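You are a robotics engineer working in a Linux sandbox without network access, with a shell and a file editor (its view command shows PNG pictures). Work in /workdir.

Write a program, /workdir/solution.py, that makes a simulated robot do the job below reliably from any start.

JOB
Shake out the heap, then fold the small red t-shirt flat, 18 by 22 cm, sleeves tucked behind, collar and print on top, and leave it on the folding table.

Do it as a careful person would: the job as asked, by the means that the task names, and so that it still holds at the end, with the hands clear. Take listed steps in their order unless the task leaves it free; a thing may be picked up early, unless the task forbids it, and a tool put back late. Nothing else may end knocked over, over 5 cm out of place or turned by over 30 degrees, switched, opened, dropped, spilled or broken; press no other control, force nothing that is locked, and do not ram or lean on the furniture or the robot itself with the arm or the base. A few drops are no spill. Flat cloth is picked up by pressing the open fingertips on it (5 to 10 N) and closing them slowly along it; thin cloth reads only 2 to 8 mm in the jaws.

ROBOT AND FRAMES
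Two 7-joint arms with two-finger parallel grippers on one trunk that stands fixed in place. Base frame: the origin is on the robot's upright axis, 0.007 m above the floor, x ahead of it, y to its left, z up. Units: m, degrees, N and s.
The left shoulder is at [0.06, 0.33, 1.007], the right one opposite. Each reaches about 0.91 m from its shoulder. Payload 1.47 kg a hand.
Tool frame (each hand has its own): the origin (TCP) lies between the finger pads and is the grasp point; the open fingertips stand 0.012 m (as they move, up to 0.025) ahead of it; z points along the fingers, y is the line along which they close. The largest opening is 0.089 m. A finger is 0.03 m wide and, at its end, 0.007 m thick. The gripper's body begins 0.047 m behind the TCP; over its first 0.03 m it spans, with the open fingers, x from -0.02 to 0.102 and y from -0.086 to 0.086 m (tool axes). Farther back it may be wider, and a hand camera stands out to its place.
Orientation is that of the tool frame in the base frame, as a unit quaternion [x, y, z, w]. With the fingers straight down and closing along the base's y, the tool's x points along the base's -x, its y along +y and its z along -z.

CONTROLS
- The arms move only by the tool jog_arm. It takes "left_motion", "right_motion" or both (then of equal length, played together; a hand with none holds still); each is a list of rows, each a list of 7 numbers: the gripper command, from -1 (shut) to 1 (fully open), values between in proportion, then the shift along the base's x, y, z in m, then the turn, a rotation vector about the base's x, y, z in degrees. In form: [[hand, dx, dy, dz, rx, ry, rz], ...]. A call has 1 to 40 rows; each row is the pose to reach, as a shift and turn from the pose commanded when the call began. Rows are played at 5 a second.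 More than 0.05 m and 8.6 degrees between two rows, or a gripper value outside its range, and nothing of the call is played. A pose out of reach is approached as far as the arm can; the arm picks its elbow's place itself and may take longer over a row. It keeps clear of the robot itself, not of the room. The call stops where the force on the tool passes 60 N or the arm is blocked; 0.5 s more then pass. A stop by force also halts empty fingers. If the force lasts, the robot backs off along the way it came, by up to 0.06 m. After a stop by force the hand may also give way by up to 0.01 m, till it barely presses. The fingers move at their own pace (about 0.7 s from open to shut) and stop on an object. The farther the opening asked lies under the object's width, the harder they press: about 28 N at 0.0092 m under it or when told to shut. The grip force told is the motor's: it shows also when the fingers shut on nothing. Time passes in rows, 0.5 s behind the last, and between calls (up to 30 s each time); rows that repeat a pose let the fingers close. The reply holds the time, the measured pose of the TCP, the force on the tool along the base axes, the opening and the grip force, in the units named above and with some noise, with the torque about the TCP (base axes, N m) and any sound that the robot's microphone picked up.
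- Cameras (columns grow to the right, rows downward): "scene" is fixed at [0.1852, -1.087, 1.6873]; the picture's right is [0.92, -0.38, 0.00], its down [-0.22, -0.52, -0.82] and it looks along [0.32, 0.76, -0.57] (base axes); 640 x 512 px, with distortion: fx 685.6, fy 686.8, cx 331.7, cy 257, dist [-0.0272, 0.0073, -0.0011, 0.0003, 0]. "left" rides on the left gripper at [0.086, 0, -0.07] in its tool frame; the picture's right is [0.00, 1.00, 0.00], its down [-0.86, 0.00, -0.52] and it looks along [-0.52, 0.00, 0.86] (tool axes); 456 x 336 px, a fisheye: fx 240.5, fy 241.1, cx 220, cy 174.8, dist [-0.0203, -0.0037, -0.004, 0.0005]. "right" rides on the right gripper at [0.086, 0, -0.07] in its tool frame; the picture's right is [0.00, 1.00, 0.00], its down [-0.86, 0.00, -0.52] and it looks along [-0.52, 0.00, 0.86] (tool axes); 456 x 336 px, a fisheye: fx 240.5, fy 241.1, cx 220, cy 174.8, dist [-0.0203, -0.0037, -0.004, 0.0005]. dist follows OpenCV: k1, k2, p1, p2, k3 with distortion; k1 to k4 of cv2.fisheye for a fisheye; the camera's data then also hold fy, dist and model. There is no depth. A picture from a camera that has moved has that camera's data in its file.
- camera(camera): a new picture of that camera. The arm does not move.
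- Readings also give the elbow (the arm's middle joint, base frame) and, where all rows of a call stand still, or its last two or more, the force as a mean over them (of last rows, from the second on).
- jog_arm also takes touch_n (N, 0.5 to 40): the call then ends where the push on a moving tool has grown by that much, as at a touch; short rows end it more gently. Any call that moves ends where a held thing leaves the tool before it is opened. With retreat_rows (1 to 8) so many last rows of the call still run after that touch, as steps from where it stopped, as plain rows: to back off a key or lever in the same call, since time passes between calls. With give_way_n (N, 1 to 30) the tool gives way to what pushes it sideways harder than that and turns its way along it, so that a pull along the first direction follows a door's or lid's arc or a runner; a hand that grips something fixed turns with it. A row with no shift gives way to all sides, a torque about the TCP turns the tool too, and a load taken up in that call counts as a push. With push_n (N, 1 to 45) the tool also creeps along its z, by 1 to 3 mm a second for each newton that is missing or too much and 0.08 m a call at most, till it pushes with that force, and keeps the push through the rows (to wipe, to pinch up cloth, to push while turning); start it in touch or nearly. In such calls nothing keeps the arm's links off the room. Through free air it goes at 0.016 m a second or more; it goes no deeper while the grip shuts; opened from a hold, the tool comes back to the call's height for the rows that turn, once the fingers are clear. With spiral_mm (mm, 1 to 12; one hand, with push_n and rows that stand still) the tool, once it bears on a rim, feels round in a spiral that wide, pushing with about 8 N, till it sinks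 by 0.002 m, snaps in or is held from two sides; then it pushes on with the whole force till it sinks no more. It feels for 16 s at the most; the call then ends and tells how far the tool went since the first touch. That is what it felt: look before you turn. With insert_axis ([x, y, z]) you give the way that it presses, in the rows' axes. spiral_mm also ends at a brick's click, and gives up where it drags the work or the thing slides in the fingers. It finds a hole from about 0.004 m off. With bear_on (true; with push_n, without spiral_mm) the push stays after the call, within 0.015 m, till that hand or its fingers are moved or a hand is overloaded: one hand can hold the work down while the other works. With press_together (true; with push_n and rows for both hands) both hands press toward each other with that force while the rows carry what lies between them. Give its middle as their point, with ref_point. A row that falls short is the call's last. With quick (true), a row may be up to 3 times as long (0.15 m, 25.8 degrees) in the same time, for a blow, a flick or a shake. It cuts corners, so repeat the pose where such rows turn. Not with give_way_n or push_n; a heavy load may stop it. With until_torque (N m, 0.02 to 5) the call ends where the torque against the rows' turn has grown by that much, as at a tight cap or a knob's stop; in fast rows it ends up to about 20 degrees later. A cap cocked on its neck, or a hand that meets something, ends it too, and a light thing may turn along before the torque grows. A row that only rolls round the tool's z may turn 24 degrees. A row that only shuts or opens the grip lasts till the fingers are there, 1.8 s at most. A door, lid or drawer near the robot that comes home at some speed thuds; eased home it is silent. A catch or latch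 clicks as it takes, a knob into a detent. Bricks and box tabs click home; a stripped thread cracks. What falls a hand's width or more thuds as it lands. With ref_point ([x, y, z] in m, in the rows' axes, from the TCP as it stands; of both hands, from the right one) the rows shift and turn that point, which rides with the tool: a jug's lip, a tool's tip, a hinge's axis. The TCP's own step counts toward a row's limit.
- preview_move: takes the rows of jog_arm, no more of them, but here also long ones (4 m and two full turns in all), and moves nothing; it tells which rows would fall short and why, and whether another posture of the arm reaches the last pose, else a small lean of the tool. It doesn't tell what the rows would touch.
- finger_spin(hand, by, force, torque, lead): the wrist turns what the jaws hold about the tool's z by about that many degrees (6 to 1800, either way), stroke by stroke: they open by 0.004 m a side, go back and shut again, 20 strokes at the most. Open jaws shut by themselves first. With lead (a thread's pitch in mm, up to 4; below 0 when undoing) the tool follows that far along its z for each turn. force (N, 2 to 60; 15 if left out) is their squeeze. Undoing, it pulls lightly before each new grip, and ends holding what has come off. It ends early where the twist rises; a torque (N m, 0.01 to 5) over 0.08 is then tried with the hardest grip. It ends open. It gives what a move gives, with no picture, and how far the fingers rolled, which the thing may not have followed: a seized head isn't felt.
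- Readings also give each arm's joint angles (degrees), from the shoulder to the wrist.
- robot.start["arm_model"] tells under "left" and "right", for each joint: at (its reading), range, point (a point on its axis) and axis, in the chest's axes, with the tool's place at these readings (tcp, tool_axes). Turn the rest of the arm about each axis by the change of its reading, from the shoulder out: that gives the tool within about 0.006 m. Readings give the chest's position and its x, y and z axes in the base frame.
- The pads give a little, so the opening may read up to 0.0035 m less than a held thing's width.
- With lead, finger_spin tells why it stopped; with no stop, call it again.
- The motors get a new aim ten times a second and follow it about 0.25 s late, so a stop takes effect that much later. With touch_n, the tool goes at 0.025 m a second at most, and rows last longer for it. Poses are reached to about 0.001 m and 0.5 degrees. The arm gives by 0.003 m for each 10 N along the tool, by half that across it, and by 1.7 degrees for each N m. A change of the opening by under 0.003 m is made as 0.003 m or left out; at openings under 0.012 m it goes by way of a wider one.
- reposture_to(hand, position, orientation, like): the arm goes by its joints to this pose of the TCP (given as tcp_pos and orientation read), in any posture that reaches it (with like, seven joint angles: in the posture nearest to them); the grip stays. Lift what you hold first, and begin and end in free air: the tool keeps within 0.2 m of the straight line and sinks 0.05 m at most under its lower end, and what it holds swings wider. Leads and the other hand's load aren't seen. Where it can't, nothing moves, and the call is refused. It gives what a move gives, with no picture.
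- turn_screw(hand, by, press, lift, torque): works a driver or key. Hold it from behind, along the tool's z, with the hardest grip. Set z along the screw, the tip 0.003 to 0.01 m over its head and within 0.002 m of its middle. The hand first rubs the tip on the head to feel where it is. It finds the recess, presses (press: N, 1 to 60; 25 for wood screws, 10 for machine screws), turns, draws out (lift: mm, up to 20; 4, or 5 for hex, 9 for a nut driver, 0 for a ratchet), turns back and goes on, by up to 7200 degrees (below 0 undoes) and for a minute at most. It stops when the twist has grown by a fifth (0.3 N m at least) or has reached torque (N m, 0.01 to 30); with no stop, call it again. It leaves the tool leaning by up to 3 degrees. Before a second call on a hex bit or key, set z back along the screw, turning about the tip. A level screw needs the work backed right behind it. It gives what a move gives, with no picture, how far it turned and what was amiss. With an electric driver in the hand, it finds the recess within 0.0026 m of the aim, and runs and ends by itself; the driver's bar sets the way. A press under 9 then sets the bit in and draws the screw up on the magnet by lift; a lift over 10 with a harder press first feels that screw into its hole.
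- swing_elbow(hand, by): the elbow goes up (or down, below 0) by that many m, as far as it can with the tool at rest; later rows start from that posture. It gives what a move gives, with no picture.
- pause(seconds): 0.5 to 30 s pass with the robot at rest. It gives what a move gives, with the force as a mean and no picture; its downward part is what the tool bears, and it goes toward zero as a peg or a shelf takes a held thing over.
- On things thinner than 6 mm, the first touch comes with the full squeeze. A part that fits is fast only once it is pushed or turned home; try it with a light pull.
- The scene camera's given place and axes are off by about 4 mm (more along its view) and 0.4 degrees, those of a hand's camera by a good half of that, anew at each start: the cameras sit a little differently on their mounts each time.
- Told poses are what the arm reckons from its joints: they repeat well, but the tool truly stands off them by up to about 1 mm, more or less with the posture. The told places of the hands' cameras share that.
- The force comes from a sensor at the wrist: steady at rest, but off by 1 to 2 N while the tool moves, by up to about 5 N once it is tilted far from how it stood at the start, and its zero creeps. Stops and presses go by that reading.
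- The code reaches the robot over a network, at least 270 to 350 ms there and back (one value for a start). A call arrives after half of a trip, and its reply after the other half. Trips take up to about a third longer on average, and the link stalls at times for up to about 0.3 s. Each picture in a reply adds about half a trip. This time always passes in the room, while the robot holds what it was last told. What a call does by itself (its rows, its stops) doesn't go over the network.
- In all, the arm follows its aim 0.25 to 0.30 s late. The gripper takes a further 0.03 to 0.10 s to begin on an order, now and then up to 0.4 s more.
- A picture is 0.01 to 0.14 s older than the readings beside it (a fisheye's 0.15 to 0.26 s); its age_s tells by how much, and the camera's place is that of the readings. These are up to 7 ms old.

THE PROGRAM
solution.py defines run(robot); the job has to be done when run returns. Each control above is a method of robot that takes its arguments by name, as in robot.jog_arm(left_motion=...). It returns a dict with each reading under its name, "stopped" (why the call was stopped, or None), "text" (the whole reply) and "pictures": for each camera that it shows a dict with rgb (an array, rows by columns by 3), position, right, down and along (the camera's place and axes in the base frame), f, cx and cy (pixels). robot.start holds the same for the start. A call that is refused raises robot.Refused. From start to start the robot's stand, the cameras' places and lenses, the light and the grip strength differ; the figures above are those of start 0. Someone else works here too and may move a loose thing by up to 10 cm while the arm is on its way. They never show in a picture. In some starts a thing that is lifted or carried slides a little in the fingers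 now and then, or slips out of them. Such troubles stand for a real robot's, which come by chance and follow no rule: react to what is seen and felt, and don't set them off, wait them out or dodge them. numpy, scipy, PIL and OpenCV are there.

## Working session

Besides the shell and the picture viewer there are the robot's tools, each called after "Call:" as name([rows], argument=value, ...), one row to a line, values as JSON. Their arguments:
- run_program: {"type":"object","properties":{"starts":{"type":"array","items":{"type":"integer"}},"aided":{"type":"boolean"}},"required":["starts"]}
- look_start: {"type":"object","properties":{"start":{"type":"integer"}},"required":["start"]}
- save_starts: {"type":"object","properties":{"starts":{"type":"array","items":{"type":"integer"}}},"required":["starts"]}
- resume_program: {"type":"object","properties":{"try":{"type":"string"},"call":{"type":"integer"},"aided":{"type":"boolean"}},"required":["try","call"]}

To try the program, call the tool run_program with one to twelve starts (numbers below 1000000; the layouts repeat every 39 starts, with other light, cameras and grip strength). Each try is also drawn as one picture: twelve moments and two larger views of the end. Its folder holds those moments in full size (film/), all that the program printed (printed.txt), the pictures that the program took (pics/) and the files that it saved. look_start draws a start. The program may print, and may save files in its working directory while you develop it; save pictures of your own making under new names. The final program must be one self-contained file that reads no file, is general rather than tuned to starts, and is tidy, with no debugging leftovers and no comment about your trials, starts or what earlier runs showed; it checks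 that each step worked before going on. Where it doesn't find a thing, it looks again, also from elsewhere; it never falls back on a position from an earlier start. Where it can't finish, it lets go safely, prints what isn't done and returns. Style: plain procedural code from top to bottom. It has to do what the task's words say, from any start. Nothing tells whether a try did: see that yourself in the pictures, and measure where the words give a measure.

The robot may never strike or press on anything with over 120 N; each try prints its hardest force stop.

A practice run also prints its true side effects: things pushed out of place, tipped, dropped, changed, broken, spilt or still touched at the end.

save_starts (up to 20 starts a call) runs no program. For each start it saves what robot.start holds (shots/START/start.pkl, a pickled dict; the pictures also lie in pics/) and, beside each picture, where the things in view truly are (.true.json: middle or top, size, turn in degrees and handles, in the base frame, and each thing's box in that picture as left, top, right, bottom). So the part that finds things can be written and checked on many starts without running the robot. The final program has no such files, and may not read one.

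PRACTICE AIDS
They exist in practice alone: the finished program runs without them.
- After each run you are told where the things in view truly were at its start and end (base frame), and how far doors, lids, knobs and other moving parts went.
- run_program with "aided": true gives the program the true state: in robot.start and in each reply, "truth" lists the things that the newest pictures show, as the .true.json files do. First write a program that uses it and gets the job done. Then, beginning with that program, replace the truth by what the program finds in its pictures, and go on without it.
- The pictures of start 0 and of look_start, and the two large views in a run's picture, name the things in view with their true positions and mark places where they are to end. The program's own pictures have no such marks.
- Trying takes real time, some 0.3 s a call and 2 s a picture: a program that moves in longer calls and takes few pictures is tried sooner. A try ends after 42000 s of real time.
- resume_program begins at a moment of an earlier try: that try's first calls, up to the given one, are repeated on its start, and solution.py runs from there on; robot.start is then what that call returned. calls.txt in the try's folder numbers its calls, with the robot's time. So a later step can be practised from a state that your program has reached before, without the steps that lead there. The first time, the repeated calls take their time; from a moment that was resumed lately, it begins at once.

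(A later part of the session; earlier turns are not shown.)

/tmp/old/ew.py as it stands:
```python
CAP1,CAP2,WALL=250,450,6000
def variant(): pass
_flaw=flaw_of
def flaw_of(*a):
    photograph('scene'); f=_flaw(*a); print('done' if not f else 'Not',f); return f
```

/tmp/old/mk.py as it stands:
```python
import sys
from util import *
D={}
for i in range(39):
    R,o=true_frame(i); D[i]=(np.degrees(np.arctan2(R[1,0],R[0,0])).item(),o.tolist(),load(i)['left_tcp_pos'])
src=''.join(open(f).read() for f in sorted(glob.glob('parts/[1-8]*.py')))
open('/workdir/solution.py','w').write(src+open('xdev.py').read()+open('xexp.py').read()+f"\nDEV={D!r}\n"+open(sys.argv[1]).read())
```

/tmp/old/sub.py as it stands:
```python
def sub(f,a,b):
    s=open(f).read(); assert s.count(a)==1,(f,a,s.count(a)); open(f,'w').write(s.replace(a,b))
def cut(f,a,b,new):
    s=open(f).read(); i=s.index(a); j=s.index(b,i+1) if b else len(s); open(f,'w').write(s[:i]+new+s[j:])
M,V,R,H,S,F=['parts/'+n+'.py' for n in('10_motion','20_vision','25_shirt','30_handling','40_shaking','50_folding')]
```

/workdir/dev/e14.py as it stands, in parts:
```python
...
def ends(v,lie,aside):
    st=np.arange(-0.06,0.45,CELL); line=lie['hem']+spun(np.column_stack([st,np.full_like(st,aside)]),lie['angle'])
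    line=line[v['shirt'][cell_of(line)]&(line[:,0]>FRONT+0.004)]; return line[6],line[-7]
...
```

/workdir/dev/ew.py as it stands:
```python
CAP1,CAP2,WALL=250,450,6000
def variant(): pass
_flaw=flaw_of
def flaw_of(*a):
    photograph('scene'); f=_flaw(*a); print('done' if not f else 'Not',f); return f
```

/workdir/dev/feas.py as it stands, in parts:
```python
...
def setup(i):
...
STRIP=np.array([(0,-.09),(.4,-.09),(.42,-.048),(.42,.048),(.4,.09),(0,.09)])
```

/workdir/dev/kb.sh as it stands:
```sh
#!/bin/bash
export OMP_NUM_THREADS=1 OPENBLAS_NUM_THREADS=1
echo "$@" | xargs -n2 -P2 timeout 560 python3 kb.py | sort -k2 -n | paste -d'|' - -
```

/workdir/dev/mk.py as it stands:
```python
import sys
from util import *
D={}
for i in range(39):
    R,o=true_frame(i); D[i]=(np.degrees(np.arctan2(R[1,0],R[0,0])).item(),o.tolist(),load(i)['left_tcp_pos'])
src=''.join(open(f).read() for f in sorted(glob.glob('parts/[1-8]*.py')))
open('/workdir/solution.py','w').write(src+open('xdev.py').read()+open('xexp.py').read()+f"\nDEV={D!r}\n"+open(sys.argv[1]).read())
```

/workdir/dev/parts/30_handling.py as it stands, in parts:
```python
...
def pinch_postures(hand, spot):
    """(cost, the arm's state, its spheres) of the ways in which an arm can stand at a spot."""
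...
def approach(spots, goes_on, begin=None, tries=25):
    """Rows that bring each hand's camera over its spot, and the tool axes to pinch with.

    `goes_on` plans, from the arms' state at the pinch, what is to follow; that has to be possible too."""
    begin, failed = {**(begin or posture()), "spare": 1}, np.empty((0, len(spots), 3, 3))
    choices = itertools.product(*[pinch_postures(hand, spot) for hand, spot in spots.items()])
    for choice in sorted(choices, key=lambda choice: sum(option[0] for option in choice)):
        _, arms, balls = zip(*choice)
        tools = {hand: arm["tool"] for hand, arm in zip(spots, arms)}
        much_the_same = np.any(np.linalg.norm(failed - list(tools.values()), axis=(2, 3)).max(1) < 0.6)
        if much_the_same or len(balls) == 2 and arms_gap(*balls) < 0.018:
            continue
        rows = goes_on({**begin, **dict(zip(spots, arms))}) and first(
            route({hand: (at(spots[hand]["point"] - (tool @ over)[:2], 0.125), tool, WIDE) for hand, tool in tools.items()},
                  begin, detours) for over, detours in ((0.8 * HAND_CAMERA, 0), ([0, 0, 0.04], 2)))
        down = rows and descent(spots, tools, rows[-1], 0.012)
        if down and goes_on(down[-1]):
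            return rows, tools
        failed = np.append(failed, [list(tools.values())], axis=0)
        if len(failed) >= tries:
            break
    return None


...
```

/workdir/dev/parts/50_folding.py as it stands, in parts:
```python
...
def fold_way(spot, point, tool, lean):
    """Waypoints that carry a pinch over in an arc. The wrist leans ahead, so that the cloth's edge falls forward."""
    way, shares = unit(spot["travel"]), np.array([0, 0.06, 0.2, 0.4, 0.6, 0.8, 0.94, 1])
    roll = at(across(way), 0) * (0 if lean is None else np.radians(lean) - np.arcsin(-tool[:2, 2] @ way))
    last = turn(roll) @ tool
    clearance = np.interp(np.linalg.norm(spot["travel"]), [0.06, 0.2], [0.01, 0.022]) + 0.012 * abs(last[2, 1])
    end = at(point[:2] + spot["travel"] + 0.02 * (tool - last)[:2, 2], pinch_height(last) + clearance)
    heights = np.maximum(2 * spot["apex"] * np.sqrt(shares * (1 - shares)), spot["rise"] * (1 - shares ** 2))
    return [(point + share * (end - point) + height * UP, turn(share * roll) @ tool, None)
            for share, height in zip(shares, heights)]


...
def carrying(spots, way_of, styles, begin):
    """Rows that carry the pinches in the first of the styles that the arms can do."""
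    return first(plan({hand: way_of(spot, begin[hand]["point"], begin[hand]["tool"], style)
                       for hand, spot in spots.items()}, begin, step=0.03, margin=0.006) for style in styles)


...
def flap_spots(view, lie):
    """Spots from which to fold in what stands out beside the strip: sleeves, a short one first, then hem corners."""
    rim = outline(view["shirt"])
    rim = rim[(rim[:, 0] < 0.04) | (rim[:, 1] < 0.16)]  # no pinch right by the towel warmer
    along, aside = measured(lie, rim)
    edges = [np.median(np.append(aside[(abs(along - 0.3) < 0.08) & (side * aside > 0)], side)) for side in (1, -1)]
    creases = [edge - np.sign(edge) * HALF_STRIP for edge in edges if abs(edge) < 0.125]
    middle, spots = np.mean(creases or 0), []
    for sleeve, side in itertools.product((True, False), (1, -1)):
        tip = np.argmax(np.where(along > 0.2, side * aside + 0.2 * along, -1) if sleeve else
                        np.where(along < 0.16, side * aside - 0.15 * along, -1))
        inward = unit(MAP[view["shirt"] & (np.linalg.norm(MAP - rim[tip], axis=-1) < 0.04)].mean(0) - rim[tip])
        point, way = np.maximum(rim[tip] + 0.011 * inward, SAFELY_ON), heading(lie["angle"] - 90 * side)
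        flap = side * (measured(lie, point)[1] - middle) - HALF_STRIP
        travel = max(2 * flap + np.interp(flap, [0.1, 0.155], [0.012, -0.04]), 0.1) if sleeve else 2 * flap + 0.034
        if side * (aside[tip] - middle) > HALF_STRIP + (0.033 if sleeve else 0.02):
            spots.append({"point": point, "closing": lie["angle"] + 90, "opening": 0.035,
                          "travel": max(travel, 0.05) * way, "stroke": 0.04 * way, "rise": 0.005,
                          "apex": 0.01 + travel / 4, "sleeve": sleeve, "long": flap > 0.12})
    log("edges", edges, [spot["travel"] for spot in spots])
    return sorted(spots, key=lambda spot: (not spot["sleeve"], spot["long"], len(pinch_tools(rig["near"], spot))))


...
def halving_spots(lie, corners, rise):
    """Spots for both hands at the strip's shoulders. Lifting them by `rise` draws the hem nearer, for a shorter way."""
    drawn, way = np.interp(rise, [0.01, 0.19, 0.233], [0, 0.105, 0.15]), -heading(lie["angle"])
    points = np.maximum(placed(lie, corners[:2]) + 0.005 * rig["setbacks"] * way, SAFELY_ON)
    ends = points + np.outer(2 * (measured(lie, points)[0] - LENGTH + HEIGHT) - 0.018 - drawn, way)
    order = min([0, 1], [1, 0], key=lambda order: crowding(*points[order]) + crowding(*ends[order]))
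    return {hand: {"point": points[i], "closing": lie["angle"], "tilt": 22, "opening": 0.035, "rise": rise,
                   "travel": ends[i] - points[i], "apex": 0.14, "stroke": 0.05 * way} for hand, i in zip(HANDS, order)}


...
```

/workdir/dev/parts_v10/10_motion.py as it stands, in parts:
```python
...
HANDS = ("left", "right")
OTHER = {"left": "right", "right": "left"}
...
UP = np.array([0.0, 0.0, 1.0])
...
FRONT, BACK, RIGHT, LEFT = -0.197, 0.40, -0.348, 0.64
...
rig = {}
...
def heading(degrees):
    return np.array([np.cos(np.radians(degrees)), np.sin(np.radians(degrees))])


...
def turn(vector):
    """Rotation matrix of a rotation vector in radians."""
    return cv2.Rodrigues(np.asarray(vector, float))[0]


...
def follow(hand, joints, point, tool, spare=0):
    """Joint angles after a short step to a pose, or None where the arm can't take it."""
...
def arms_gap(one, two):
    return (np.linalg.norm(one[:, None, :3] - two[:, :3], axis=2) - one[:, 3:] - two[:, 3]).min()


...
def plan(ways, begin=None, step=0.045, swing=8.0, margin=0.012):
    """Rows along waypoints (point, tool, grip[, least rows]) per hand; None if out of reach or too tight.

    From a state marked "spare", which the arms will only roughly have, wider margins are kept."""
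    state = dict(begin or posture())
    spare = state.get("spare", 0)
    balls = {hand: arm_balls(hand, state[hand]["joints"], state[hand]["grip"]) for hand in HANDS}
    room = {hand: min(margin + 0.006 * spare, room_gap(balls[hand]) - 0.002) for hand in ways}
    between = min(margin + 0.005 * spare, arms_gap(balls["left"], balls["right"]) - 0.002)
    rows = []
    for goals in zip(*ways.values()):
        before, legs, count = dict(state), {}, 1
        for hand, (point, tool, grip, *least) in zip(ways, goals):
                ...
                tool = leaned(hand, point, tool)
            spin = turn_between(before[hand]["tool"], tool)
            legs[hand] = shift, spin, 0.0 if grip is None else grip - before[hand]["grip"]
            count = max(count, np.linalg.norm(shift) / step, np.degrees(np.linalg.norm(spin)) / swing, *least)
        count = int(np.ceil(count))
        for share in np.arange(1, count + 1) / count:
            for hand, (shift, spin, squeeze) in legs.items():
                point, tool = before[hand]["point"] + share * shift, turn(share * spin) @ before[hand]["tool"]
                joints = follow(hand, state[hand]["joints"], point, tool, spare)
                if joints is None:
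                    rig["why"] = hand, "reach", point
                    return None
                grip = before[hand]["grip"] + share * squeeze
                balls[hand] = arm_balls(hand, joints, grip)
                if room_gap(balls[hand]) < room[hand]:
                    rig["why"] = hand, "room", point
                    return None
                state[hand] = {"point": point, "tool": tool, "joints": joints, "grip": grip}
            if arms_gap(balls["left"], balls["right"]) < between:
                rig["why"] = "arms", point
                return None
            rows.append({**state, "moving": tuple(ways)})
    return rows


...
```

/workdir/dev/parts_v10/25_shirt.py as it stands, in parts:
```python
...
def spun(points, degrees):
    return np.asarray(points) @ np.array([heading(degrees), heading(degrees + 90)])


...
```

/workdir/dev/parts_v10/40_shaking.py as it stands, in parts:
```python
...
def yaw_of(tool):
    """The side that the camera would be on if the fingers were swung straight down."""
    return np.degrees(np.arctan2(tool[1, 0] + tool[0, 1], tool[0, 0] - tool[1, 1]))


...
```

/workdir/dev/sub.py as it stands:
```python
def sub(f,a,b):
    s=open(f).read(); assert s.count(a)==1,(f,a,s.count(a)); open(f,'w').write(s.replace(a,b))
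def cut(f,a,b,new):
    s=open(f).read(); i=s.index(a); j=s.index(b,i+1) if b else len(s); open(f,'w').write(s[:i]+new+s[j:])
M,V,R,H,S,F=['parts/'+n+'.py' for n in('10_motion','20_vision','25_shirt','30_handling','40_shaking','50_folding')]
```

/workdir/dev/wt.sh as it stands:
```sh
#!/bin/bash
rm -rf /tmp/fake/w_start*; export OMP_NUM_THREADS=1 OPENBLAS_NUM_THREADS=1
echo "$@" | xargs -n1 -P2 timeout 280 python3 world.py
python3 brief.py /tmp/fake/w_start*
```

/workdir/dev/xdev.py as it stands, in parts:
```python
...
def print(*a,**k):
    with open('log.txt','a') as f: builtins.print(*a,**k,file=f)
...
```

```bash
cd /workdir/dev; cat > t90.py <<'E'
from feas import *
import dv,collections
i=int(sys.argv[1]); setup(i); out=[]
CNT=collections.Counter()
def tracer(n):
    f=getattr(dv,n)
    def w(*a,**k):
        r=f(*a,**k)
        if not r: CNT[n[:1]+':'+'/'.join(x[:3] for x in rig['why'] if isinstance(x,str))+str((rig['why'][-1]*20).round().astype(int)*5)]+=1
        return r
    setattr(dv,n,w)
for n in('route','descent','carrying'): tracer(n)
C=np.array([(0.395,0.075),(0.395,-0.075),(0.01,0.072),(0.01,-0.072)])
for ang in map(int,sys.argv[2:]):
    for ym in (0.06,0.12,0.18,0.24,0.3,0.36):
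        g={'hem':np.array([FRONT+0.012-spun(STRIP*[1,0.97],ang)[:,0].min(),ym-0.21*heading(ang)[1]]),'angle':ang,'size':1}
        r='  . '; CNT.clear()
        for rise in (0.01,0.233):
            sp=halving_spots(g,C,rise)
            if dv.approach(sp,lambda st:dv.carrying(sp,fold_way,(None,25,0),st),tries=12): r='%3d '%(rise*100); break
        print(i,ang,ym,r,{h:(s['point'].round(2).tolist(),len(pinch_postures(h,s))) for h,s in sp.items()},CNT.most_common(4),flush=True)
E
export OMP_NUM_THREADS=1; (python3 t90.py 20 90 > /tmp/a.txt & python3 t90.py 20 -90 > /tmp/b.txt; wait); cat /tmp/a.txt /tmp/b.txt
```

```text
20 90 0.06   .  {'left': ([-0.17, 0.25], 96), 'right': ([-0.02, 0.25], 23)} [('c:rig/rea[ 0 25 10]', 6), ('c:rig/rea[ 0  5 10]', 5), ('c:rig/roo[ 0 25  5]', 4), ('c:rig/roo[ 0 25 10]', 1)]
20 90 0.12   .  {'left': ([-0.17, 0.31], 104), 'right': ([-0.02, 0.31], 39)} [('c:rig/roo[ 0 25 15]', 5), ('c:rig/roo[ 0 25 10]', 4), ('c:rig/roo[ 0 30  5]', 4), ('c:rig/roo[ 0 30 20]', 2)]
20 90 0.18   .  {'left': ([-0.17, 0.36], 93), 'right': ([-0.02, 0.36], 51)} [('c:rig/roo[ 0 35 10]', 6), ('c:rig/roo[ 0 25 15]', 5), ('c:rig/roo[ 0 35 20]', 4), ('c:arm[ 0 30 25]', 2)]
20 90 0.24   .  {'left': ([-0.17, 0.43], 82), 'right': ([-0.02, 0.43], 44)} [('c:rig/roo[ 0 35 15]', 6), ('c:rig/roo[ 0 25 20]', 5), ('c:rig/roo[ 0 40 20]', 4), ('c:lef/rea[-15  35  15]', 2)]
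20 90 0.3   .  {'left': ([-0.17, 0.48], 58), 'right': ([-0.02, 0.48], 31)} [('c:rig/roo[ 0 30 20]', 6), ('c:rig/roo[ 0 50 20]', 4), ('c:rig/roo[ 0 35 20]', 2), ('c:rig/roo[ 0 20 15]', 2)]
20 90 0.36   .  {'left': ([-0.17, 0.55], 17), 'right': ([-0.02, 0.55], 15)} [('c:rig/roo[ 0 55 20]', 2), ('c:arm[ 0 40 15]', 1), ('c:rig/roo[ 0 35 20]', 1), ('c:arm[ 0 45 15]', 1)]
20 -90 0.06   .  {'left': ([-0.17, -0.12], 14), 'right': ([-0.02, -0.12], 98)} [('c:rig/rea[  0 -10   5]', 1), ('c:rig/rea[ 0 -5 25]', 1)]
20 -90 0.12  23  {'left': ([-0.17, -0.07], 27), 'right': ([-0.02, -0.07], 98)} [('c:rig/roo[ 0 15 20]', 5), ('c:arm[ 0  5 15]', 2), ('c:rig/roo[ 0 20 15]', 2), ('c:rig/roo[ 0 10 20]', 1)]
20 -90 0.18   .  {'left': ([-0.17, -0.01], 36), 'right': ([-0.02, -0.01], 90)} [('c:rig/roo[ 0 15 20]', 12), ('c:rig/roo[ 0 10 15]', 4), ('c:rig/roo[ 0 10 20]', 3), ('c:arm[ 0  5 15]', 1)]
20 -90 0.24   .  {'left': ([-0.17, 0.05], 48), 'right': ([-0.02, 0.05], 97)} [('c:rig/roo[ 0 15 15]', 7), ('c:rig/roo[ 0 15 25]', 6), ('c:rig/roo[ 0 10 25]', 3), ('c:rig/roo[ 0 10 10]', 2)]
20 -90 0.3   .  {'left': ([-0.17, 0.12], 67), 'right': ([-0.02, 0.12], 91)} [('c:rig/roo[ 0 15 25]', 12), ('c:rig/roo[ 0 15 10]', 9), ('c:rig/roo[ 0 20 15]', 2), ('c:rig/roo[ 0 15 15]', 1)]
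20 -90 0.36   .  {'left': ([-0.17, 0.17], 87), 'right': ([-0.02, 0.17], 42)} [('c:rig/roo[ 0 20 10]', 9), ('c:rig/roo[ 0 15 20]', 7), ('c:rig/roo[ 0 25 15]', 3), ('c:rig/roo[ 0 20 25]', 3)]
```

```bash
cd /workdir/dev; python3 - <<'E'
from sub import *
sub(M,'''    From a state marked "spare", which the arms will only roughly have, wider margins are kept."""''','''    From a state marked "spare", which the arms will only roughly have, wider margins are kept.
    After a failure, rig["at fault"] names the hands that it was due to."""''')
sub(M,'''                joints = follow(hand, state[hand]["joints"], point, tool, spare)
''','''                joints, rig["at fault"] = follow(hand, state[hand]["joints"], point, tool, spare), [hand]
''')
sub(M,'''                rig["why"] = "arms", point
''','''                rig["why"] = "arms", point
                rig["at fault"] = HANDS
''')
sub(H,'''        much_the_same = np.any(np.linalg.norm(failed - list(tools.values()), axis=(2, 3)).max(1) < 0.6)
        if much_the_same or len(balls) == 2 and arms_gap(*balls) < 0.018:''','''        untried = np.any(np.linalg.norm(failed - list(tools.values()), axis=(2, 3)) > 0.6, axis=1).all()
        if not untried or len(balls) == 2 and arms_gap(*balls) < 0.018:''')
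sub(H,'''        failed = np.append(failed, [list(tools.values())], axis=0)
''','''        blamed = [tool * (np.nan if rig["at fault"] == [OTHER[hand]] and len(tools) == 2 else 1) for hand, tool in tools.items()]
        failed = np.append(failed, [blamed], axis=0)
''')
E
sed -i 's/tries=12/tries=25/' t90.py
export OMP_NUM_THREADS=1; time (python3 t90.py 20 90 > /tmp/a.txt & python3 t90.py 20 -90 > /tmp/b.txt; wait); cat /tmp/a.txt /tmp/b.txt
```

```text
20 90 0.06   .  {'left': ([-0.17, 0.25], 96), 'right': ([-0.02, 0.25], 23)} [('c:arm[ 0 25 20]', 3), ('c:arm[ 0 25 25]', 3), ('c:arm[ 0 25 10]', 3), ('c:rig/rea[ 0  5 10]', 2)]
20 90 0.12   .  {'left': ([-0.17, 0.31], 104), 'right': ([-0.02, 0.31], 39)} [('c:arm[ 0 30 25]', 4), ('c:arm[ 0 30 10]', 4), ('c:rig/roo[ 0 25 15]', 3), ('c:arm[ 0 30 20]', 3)]
20 90 0.18   .  {'left': ([-0.17, 0.36], 93), 'right': ([-0.02, 0.36], 51)} [('c:arm[ 0 30 25]', 4), ('c:arm[ 0 35 20]', 4), ('c:rig/roo[ 0 25 15]', 3), ('c:rig/roo[ 0 30 15]', 3)]
20 90 0.24   .  {'left': ([-0.17, 0.43], 82), 'right': ([-0.02, 0.43], 44)} [('c:rig/roo[ 0 25 20]', 3), ('c:rig/roo[ 0 30 15]', 3), ('c:rig/roo[ 0 35 15]', 2), ('c:rig/roo[ 0 25 15]', 2)]
20 90 0.3   .  {'left': ([-0.17, 0.48], 58), 'right': ([-0.02, 0.48], 31)} [('c:rig/roo[ 0 30 20]', 3), ('c:arm[ 0 50 15]', 3), ('c:arm[ 0 50 10]', 2), ('c:arm[ 0 40 15]', 1)]
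20 90 0.36   .  {'left': ([-0.17, 0.55], 17), 'right': ([-0.02, 0.55], 15)} [('c:arm[ 0 40 15]', 1), ('c:rig/roo[ 0 35 20]', 1), ('c:arm[ 0 50 25]', 1), ('c:rig/roo[ 0 55 20]', 1)]
20 -90 0.06   .  {'left': ([-0.17, -0.12], 14), 'right': ([-0.02, -0.12], 98)} [('c:rig/rea[  0 -10   5]', 1), ('c:rig/rea[ 0 -5 25]', 1)]
20 -90 0.12  23  {'left': ([-0.17, -0.07], 27), 'right': ([-0.02, -0.07], 98)} [('c:rig/roo[ 0 15 20]', 8), ('c:arm[ 0  5 15]', 5), ('c:rig/roo[ 0 20 15]', 4), ('c:rig/roo[ 0 10 20]', 2)]
20 -90 0.18   .  {'left': ([-0.17, -0.01], 36), 'right': ([-0.02, -0.01], 90)} [('c:rig/roo[ 0 15 20]', 12), ('c:rig/roo[ 0 20 20]', 5), ('c:rig/roo[ 0 20 15]', 5), ('c:arm[ 0 10 20]', 3)]
20 -90 0.24   .  {'left': ([-0.17, 0.05], 48), 'right': ([-0.02, 0.05], 97)} [('c:rig/roo[ 0 20 15]', 9), ('c:rig/roo[ 0 15 20]', 8), ('c:rig/roo[ 0 15 15]', 7), ('c:rig/roo[ 0 20 20]', 6)]
20 -90 0.3   .  {'left': ([-0.17, 0.12], 67), 'right': ([-0.02, 0.12], 91)} [('c:rig/roo[ 0 15 25]', 12), ('c:rig/roo[ 0 15 10]', 9), ('c:rig/roo[ 0 20 15]', 5), ('c:rig/roo[ 0 15 15]', 5)]
20 -90 0.36   .  {'left': ([-0.17, 0.17], 87), 'right': ([-0.02, 0.17], 42)} [('c:rig/roo[ 0 20 10]', 5), ('c:rig/roo[ 0 15 20]', 3), ('c:rig/roo[ 0 25 15]', 1), ('c:rig/roo[ 0 20  5]', 1)]
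real	0m15.686s
user	0m26.709s
sys	0m0.088s
```

```bash
cd /workdir/dev; python3 - <<'E'
from sub import *
sub(F,'''    heights = np.maximum(2 * spot["apex"] * np.sqrt(shares * (1 - shares)), spot["rise"] * (1 - shares ** 2))
    return [(point + share * (end - point) + height * UP, turn(share * roll) @ tool, None)
            for share, height in zip(shares, heights)]''','''    arcs = 2 * np.sqrt(shares * (1 - shares))
    heights = np.maximum(spot["apex"] * arcs, spot["rise"] * (1 - shares ** 2))
    return [(point + share * (end - point) + [-spot["sway"] * arc ** 2, 0, height], turn(share * roll) @ tool, None)
            for share, arc, height in zip(shares, arcs, heights)]''')
sub(F,'''"stroke": 0.04 * way, "rise": 0.005,''','''"stroke": 0.04 * way, "rise": 0.005, "sway": 0,''')
sub(F,'''    """Spots for both hands at the strip's shoulders. Lifting them by `rise` draws the hem nearer, for a shorter way."""''','''    """Spots for both hands at the strip's shoulders. Lifting them by `rise` draws the hem nearer, for a shorter way.

    A way that leads past the towel warmer sways out from it."""''')
sub(F,'''    return {hand: {"point": points[i], "closing": lie["angle"], "tilt": 22, "opening": 0.035, "rise": rise,
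''','''    sway = 0.06 if ends[:, 1].max() > 0.2 else 0
    return {hand: {"point": points[i], "closing": lie["angle"], "tilt": 22, "opening": 0.035, "rise": rise, "sway": sway,
''')
E
sed -i 's/for ym in (.*)/for ym in (0.09,0.12,0.15,0.18,0.21,0.24,0.27,0.3)/; s/FRONT+0.012/FRONT+0.022/' t90.py
export OMP_NUM_THREADS=1; time (python3 t90.py 20 -80 -100 > /tmp/a.txt & python3 t90.py 20 -90 > /tmp/b.txt; wait); cat /tmp/a.txt /tmp/b.txt
```

```text
20 -80 0.09   .  {'left': ([-0.09, -0.11], 3), 'right': ([0.05, -0.08], 123)} []
20 -80 0.12  23  {'left': ([-0.09, -0.08], 8), 'right': ([0.05, -0.05], 113)} [('c:rig/roo[-5 15 20]', 5), ('c:arm[-5 10 20]', 4), ('c:rig/roo[-5 20 15]', 4), ('c:arm[ 5  5 20]', 3)]
20 -80 0.15  23  {'left': ([-0.09, -0.05], 12), 'right': ([0.05, -0.02], 110)} [('c:rig/roo[-5 15 20]', 5), ('c:rig/roo[ 5 10 20]', 5), ('c:arm[ 0 10 15]', 4), ('c:rig/roo[-5 20 20]', 4)]
20 -80 0.18   .  {'left': ([-0.09, -0.02], 14), 'right': ([0.05, 0.01], 103)} [('c:rig/roo[-5 20 20]', 10), ('c:rig/roo[ 0 15 20]', 5), ('c:rig/roo[-5 15 20]', 4), ('c:rig/roo[ 0 20 15]', 4)]
20 -80 0.21   .  {'left': ([-0.09, 0.01], 18), 'right': ([0.05, 0.04], 105)} [('c:rig/roo[ 0 15 15]', 10), ('c:rig/roo[-5 20 20]', 5), ('c:rig/roo[ 0 15 20]', 5), ('c:rig/roo[ 0 20 20]', 3)]
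20 -80 0.24   .  {'left': ([-0.09, 0.04], 23), 'right': ([0.05, 0.07], 94)} [('c:rig/roo[ 0 15 15]', 11), ('c:rig/roo[ 0 15 25]', 6), ('c:rig/roo[ 0 20 15]', 4), ('c:rig/roo[ 0 10 25]', 4)]
20 -80 0.27   .  {'left': ([-0.09, 0.07], 25), 'right': ([0.05, 0.1], 74)} [('c:rig/roo[ 0 15 25]', 9), ('c:rig/roo[ 0 15 10]', 5), ('c:rig/roo[ 0 15 15]', 4), ('c:rig/roo[ 0 20 15]', 3)]
20 -80 0.3   .  {'left': ([-0.09, 0.1], 30), 'right': ([0.05, 0.13], 41)} [('c:rig/roo[ 5 15 10]', 3), ('c:rig/roo[ 0 15 10]', 3), ('c:rig/roo[ 0 15 25]', 3), ('c:rig/roo[ 0 20 15]', 2)]
20 -100 0.09  23  {'left': ([-0.16, -0.08], 22), 'right': ([-0.01, -0.11], 103)} [('c:rig/roo[ 0 15 15]', 16), ('c:rig/roo[ 0 20 15]', 4), ('c:rig/roo[-5 10 20]', 1), ('r:arm[-15 -10  10]', 1)]
20 -100 0.12  23  {'left': ([-0.16, -0.05], 27), 'right': ([-0.01, -0.08], 93)} [('c:rig/roo[ 0 15 15]', 9), ('c:rig/roo[ 0 20 15]', 6), ('c:rig/roo[-5 15 20]', 2), ('c:rig/roo[ 0 15 10]', 2)]
20 -100 0.15   .  {'left': ([-0.16, -0.02], 30), 'right': ([-0.01, -0.05], 95)} [('c:rig/roo[ 0 15 15]', 11), ('c:rig/roo[-5 15 20]', 10), ('c:rig/roo[ 0 20 15]', 7), ('c:rig/roo[ 0 10 15]', 3)]
20 -100 0.18   .  {'left': ([-0.16, 0.01], 34), 'right': ([-0.01, -0.02], 99)} [('c:rig/roo[-5 20 20]', 13), ('c:rig/roo[ 0 15 15]', 13), ('c:rig/roo[-5 15 20]', 8), ('c:arm[ 0  0 10]', 2)]
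20 -100 0.21   .  {'left': ([-0.16, 0.04], 41), 'right': ([-0.01, 0.01], 95)} [('c:rig/roo[-5 20 20]', 14), ('c:rig/roo[-5 15 20]', 7), ('c:rig/roo[ 0 20 15]', 6), ('c:rig/roo[-5 15 15]', 5)]
20 -100 0.24   .  {'left': ([-0.16, 0.07], 46), 'right': ([-0.01, 0.04], 97)} [('c:rig/roo[-5 20 20]', 23), ('c:rig/roo[-5 20 15]', 6), ('c:rig/roo[-5 15 15]', 5), ('c:rig/roo[-5 25 20]', 2)]
20 -100 0.27   .  {'left': ([-0.16, 0.1], 54), 'right': ([-0.01, 0.07], 100)} [('c:rig/roo[-5 20 20]', 19), ('c:rig/roo[-5 15 15]', 11), ('c:rig/roo[-5 20 15]', 6), ('c:rig/roo[-5 25 20]', 4)]
20 -100 0.3   .  {'left': ([-0.16, 0.13], 58), 'right': ([-0.01, 0.1], 93)} [('c:rig/roo[-5 20 15]', 8), ('c:rig/roo[-5 20 20]', 8), ('c:rig/roo[-5 25 20]', 4), ('c:rig/roo[-5 15 10]', 3)]
20 -90 0.09  23  {'left': ([-0.16, -0.1], 18), 'right': ([-0.01, -0.1], 91)} [('c:rig/roo[-5 20 15]', 9), ('c:arm[-5 15 15]', 3), ('c:rig/roo[-5 15 15]', 2), ('c:arm[-5 10 20]', 2)]
20 -90 0.12  23  {'left': ([-0.16, -0.07], 24), 'right': ([-0.01, -0.07], 96)} [('c:rig/roo[-5 20 15]', 6), ('c:rig/roo[-5 15 20]', 3), ('c:arm[-5  5 15]', 3), ('c:arm[-5 15 20]', 3)]
20 -90 0.15   .  {'left': ([-0.16, -0.04], 27), 'right': ([-0.01, -0.04], 99)} [('c:rig/roo[ 0 15 15]', 8), ('c:rig/roo[-5 20 15]', 6), ('c:rig/roo[-5 25 15]', 5), ('c:arm[ 0 10 20]', 5)]
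20 -90 0.18   .  {'left': ([-0.16, -0.01], 31), 'right': ([-0.01, -0.01], 96)} [('c:rig/roo[-5 20 15]', 9), ('c:rig/roo[-5 20 20]', 5), ('c:rig/roo[-5 25 15]', 5), ('c:rig/roo[-5 15 20]', 4)]
20 -90 0.21   1  {'left': ([-0.16, 0.02], 39), 'right': ([-0.01, 0.02], 94)} [('c:rig/roo[-5 20 20]', 3), ('c:rig/roo[-5 10 15]', 2), ('c:rig/roo[-5 25 20]', 2), ('c:rig/roo[ 0 40  5]', 2)]
20 -90 0.24   1  {'left': ([-0.16, 0.05], 44), 'right': ([-0.01, 0.05], 100)} [('c:rig/roo[-5 25 20]', 2), ('c:rig/roo[ 0 40 10]', 2), ('c:rig/roo[-5 20 20]', 2), ('c:rig/roo[-5 15 15]', 1)]
20 -90 0.27   1  {'left': ([-0.16, 0.08], 51), 'right': ([-0.01, 0.08], 96)} [('c:rig/roo[-5 20 15]', 5), ('c:rig/roo[-5 15 15]', 2), ('r:rig/rea[-5  5 10]', 1), ('d:rig/rea[ 0 10  5]', 1)]
20 -90 0.3   1  {'left': ([-0.16, 0.12], 54), 'right': ([-0.01, 0.12], 86)} [('c:rig/roo[-5 20 15]', 5), ('c:rig/roo[-5 15 15]', 5), ('c:rig/roo[-5 15 10]', 3), ('c:rig/roo[-5 25 15]', 2)]
real	0m41.767s
user	0m59.921s
sys	0m0.069s
```

```bash
cd /workdir/dev; cat > t91.py <<'E'
from feas import *
import dv,collections
i=int(sys.argv[1]); setup(i); ang=int(sys.argv[2]); ym=float(sys.argv[3])
C=np.array([(0.395,0.075),(0.395,-0.075),(0.01,0.072),(0.01,-0.072)])
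_rg=dv.room_gap; L={}
def rg(b):
    c=b[:,None,:3]; o=np.maximum(np.maximum(rig["room"][:,0]-c,c-rig["room"][:,1]),0); g=np.linalg.norm(o,axis=2)-b[:,3:]
    L['w']=tuple(map(int,np.unravel_index(g.argmin(),g.shape))),round(float(g.min()),3); return g.min()
dv.room_gap=rg
def ag(a,b):
    g=np.linalg.norm(a[:,None,:3]-b[:,:3],axis=2)-a[:,3:]-b[:,3]; L['a']=tuple(map(int,np.unravel_index(g.argmin(),g.shape))),round(float(g.min()),3); return g.min()
dv.arms_gap=ag
g={'hem':np.array([FRONT+0.022-spun(STRIP*[1,0.97],ang)[:,0].min(),ym-0.21*heading(ang)[1]]),'angle':ang,'size':1}
sp=halving_spots(g,C,0.01)
def go(st):
    print({h:(round(yaw_of(st[h]['tool'])),round(np.degrees(np.arcsin(st[h]['tool'][2,0])))) for h in HANDS},end=' ')
    for l in (None,25,0):
        r=carrying(sp,fold_way,(l,),st)
        if r: print('ok',l); return r
        print(rig['why'][:-1],L['a'] if rig['why'][0]=='arms' else L['w'] if rig['why'][1]=='room' else '',end=' ')
    print()
approach(sp,go)
E
python3 t91.py 20 -90 0.18
```

```text
{'left': (-60, 30), 'right': (0, -20)} ('right', 'room') ((17, 1), 0.002) ('right', 'room') ((12, 2), 0.011) ('right', 'room') ((17, 1), 0.002) 
{'left': (-60, 30), 'right': (30, -20)} ('right', 'room') ((17, 3), 0.003) ('right', 'room') ((12, 2), 0.009) ('right', 'room') ((17, 3), 0.007) 
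{'left': (-60, 30), 'right': (-30, -20)} ('right', 'room') ((14, 3), 0.002) ('right', 'room') ((14, 3), 0.011) ('right', 'room') ((14, 3), 0.002) 
{'left': (-60, 30), 'right': (15, 0)} ('right', 'room') ((17, 3), 0.012) ('right', 'room') ((17, 3), -0.007) ('right', 'room') ((17, 3), 0.012) 
{'left': (-45, 30), 'right': (60, 15)} ('right', 'room') ((15, 3), 0.01) ok 25
{'left': (-60, 30), 'right': (60, -20)} ('right', 'room') ((17, 3), 0.007) ('right', 'room') ((17, 3), 0.006) ('right', 'room') ((17, 3), 0.01) 
{'left': (-60, 30), 'right': (-15, 0)} ('right', 'room') ((17, 3), 0.012) ('right', 'room') ((17, 3), -0.015) ('right', 'room') ((17, 3), 0.012) 
{'left': (-60, 30), 'right': (-60, -20)} ('right', 'room') ((16, 3), 0.009) ('right', 'room') ((16, 3), 0.008) ('right', 'room') ((16, 3), 0.008) 
{'left': (-45, 30), 'right': (90, -20)} ('right', 'room') ((15, 3), 0.008) ('right', 'room') ((15, 3), 0.009) ('right', 'room') ((15, 3), 0.007) 
{'left': (-60, 42), 'right': (-45, 15)} ('right', 'room') ((17, 3), 0.01) ('right', 'room') ((17, 3), 0.008) ('arms',) ((13, 11), 0.011) 
{'left': (-45, 30), 'right': (75, 42)} ('right', 'room') ((15, 3), 0.008) ok 25
{'left': (-45, 30), 'right': (90, 15)} ('right', 'room') ((15, 3), 0.007) ('right', 'room') ((15, 3), 0.007) ('right', 'room') ((15, 3), 0.007) 
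{'left': (-45, 30), 'right': (120, 15)} ('right', 'room') ((15, 3), 0.011) ('right', 'room') ((15, 3), 0.011) ('right', 'room') ((15, 3), 0.011) 
{'left': (-60, 42), 'right': (-75, 15)} ('right', 'room') ((17, 3), 0.012) ('right', 'room') ((16, 1), 0.008) ('right', 'room') ((17, 3), 0.008) 
{'left': (-60, 30), 'right': (-90, -20)} ('right', 'room') ((16, 3), 0.008) ('right', 'room') ((16, 3), 0.007) ('right', 'room') ((16, 3), 0.007) 
{'left': (-60, 30), 'right': (105, 42)} ('right', 'room') ((15, 3), 0.002) ('right', 'room') ((15, 3), 0.009) ('right', 'room') ((15, 3), 0.005) 
{'left': (-90, 52), 'right': (-45, 15)} ('right', 'room') ((17, 3), 0.01) ('arms',) ((13, 11), 0.01) ('arms',) ((13, 11), 0.008) 
{'left': (-60, 42), 'right': (120, -20)} ok None
{'left': (-60, 30), 'right': (-105, 15)} ('right', 'room') ((16, 3), 0.011) ('right', 'reach')  ('right', 'room') ((16, 3), 0.004) 
{'left': (-60, 52), 'right': (-75, 42)} ('left', 'room') ((6, 9), 0.006) ok 25
{'left': (-75, 30), 'right': (135, 42)} ('right', 'room') ((15, 3), 0.012) ('right', 'room') ((13, 2), 0.003) ('right', 'room') ((15, 3), -0.0) 
{'left': (90, -35), 'right': (-45, 0)} ('right', 'room') ((17, 3), 0.008) ('arms',) ((12, 11), 0.01) ('arms',) ((12, 11), 0.01) 
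```

```bash
cd /workdir/dev; sed -i 's/sway = 0.06 if/sway = 0.07 if/' parts/50_folding.py; time ./kb.sh 20 29 59 68 98 107 7 46 137 146 176 185
```

```text
107 -43 FF...F.F..[-9. 39.].D2 S0.01/45 8s|137 -43 FF...F.F..[-9. 40.].D2.........[-9. 40.]D2........ S0.233/-25 29s
146 -43 FF...F......F..[-9. 39.].D2..... S0.233/8 17s|176 -43 FF.....F.F..[-9. 40.].D2 S0.01/45 8s
185 -43 FF..........F...F..[-9. 39.]..D2........ S0.233/-25 21s|20 -43 FF..........F...F..[-9. 40.].D2........ S0.233/-25 19s
29 -43 FF...F.......F..[-9. 39.]..D2..... S0.233/8 16s|59 -43 FF.......F.F..[-9. 40.]..D2 S0.01/45 10s
68 -43 FF.......F...F..[-9. 39.]..D2 S0.01/45 9s|98 -43 FF.F...F..[-9. 40.]..D2 S0.01/45 8s
46 -39 FFFF..[-9. 36.].D2 S0.01/45 8s|7 -39 FFFF..[-9. 36.]D2 S0.01/45 8s
real	1m22.541s
user	2m41.759s
sys	0m0.265s
```

```bash
cd /workdir/dev; time ./kb.sh 0 1 15 34 3 5 31 24 2 11 17 50 56 10 ; python3 mk.py ew.py; time ./wt.sh 5 29 20 11
```

```text
11 -49 FF..FF..[-2. 11.]D2 S0.01/45 8s|17 -49 FFFF..[-2. 11.]D2 S0.01/45 6s
2 -49 FFFF..[-2. 19.].D2. S0.01/8 10s|50 -49 FFFF..[-2. 11.]D2 S0.01/45 6s
56 -49 FFFF..[-2. 11.]D2 S0.01/45 5s|1 -3 FFFF..[-2. 13.]D2. S0.01/8 8s
0 -1 FFFF..[-2. 13.]D2 S0.01/45 6s|34 0 FFFF..[-2. 12.]D2 S0.01/45 6s
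15 2 FFFF..[-2. 11.]D2 S0.01/45 5s|5 40 FFFF..[ -2. -26.]D2 S0.01/45 5s
10 44 FFFF..[ -2. -26.]D2 S0.01/45 5s|31 47 FFFF..[ -2. -26.]D2 S0.01/45 5s
24 50 FFFF..[ -2. -26.]D2 S0.01/45 6s|3 52 FFFF..[ -2. -26.]D2 S0.01/45 6s
5 173s |.16 1s |.46 ?? |.79 HlHr* |.94 Fl |.68 Fl |.47 . . SW |.47 S.010 |.24 |.24 rect 0.173 0.215 0.940 89.320 0.008 -0.003 done None The shirt is shaken out and folded, and lies on the table wi
11 206s |.2 1s |.43 -HrNl |.62 HrHl |.87 HlHrs |.87 Fr |.67 Fr |.46 . . SW |.46 S.010 |.24 |.24 rect 0.175 0.213 0.939 82.680 0.005 -0.011 done None The shirt is shaken out and folded, and lies on the table wi
20 255s |.22 1s |.35 ?? |.57 NlCl* |.85 1s |.43 ?? |.71 HlTl* |.88 HlHr |.88 Fr |.68 Fr |.47 . . . . SW |.47 . . . . . . . . S.233 |.33 |.33 rect 33.040 Not the print does not lie open on top !<the print does not lie open on top (right room [-0> |.33 CAP
29 259s |.17 1s |.43 ??s |.61 HrTl* |.62 HrNr |.74 HrCl |.7 HrNl |.62 HlHr |.86 HrTl |.68 HrNr* |.74 1s |.42 ?? |.67 CAP
real	0m48.518s
user	1m28.520s
sys	0m0.423s

real	0m45.336s
user	1m22.353s
sys	0m1.589s
```

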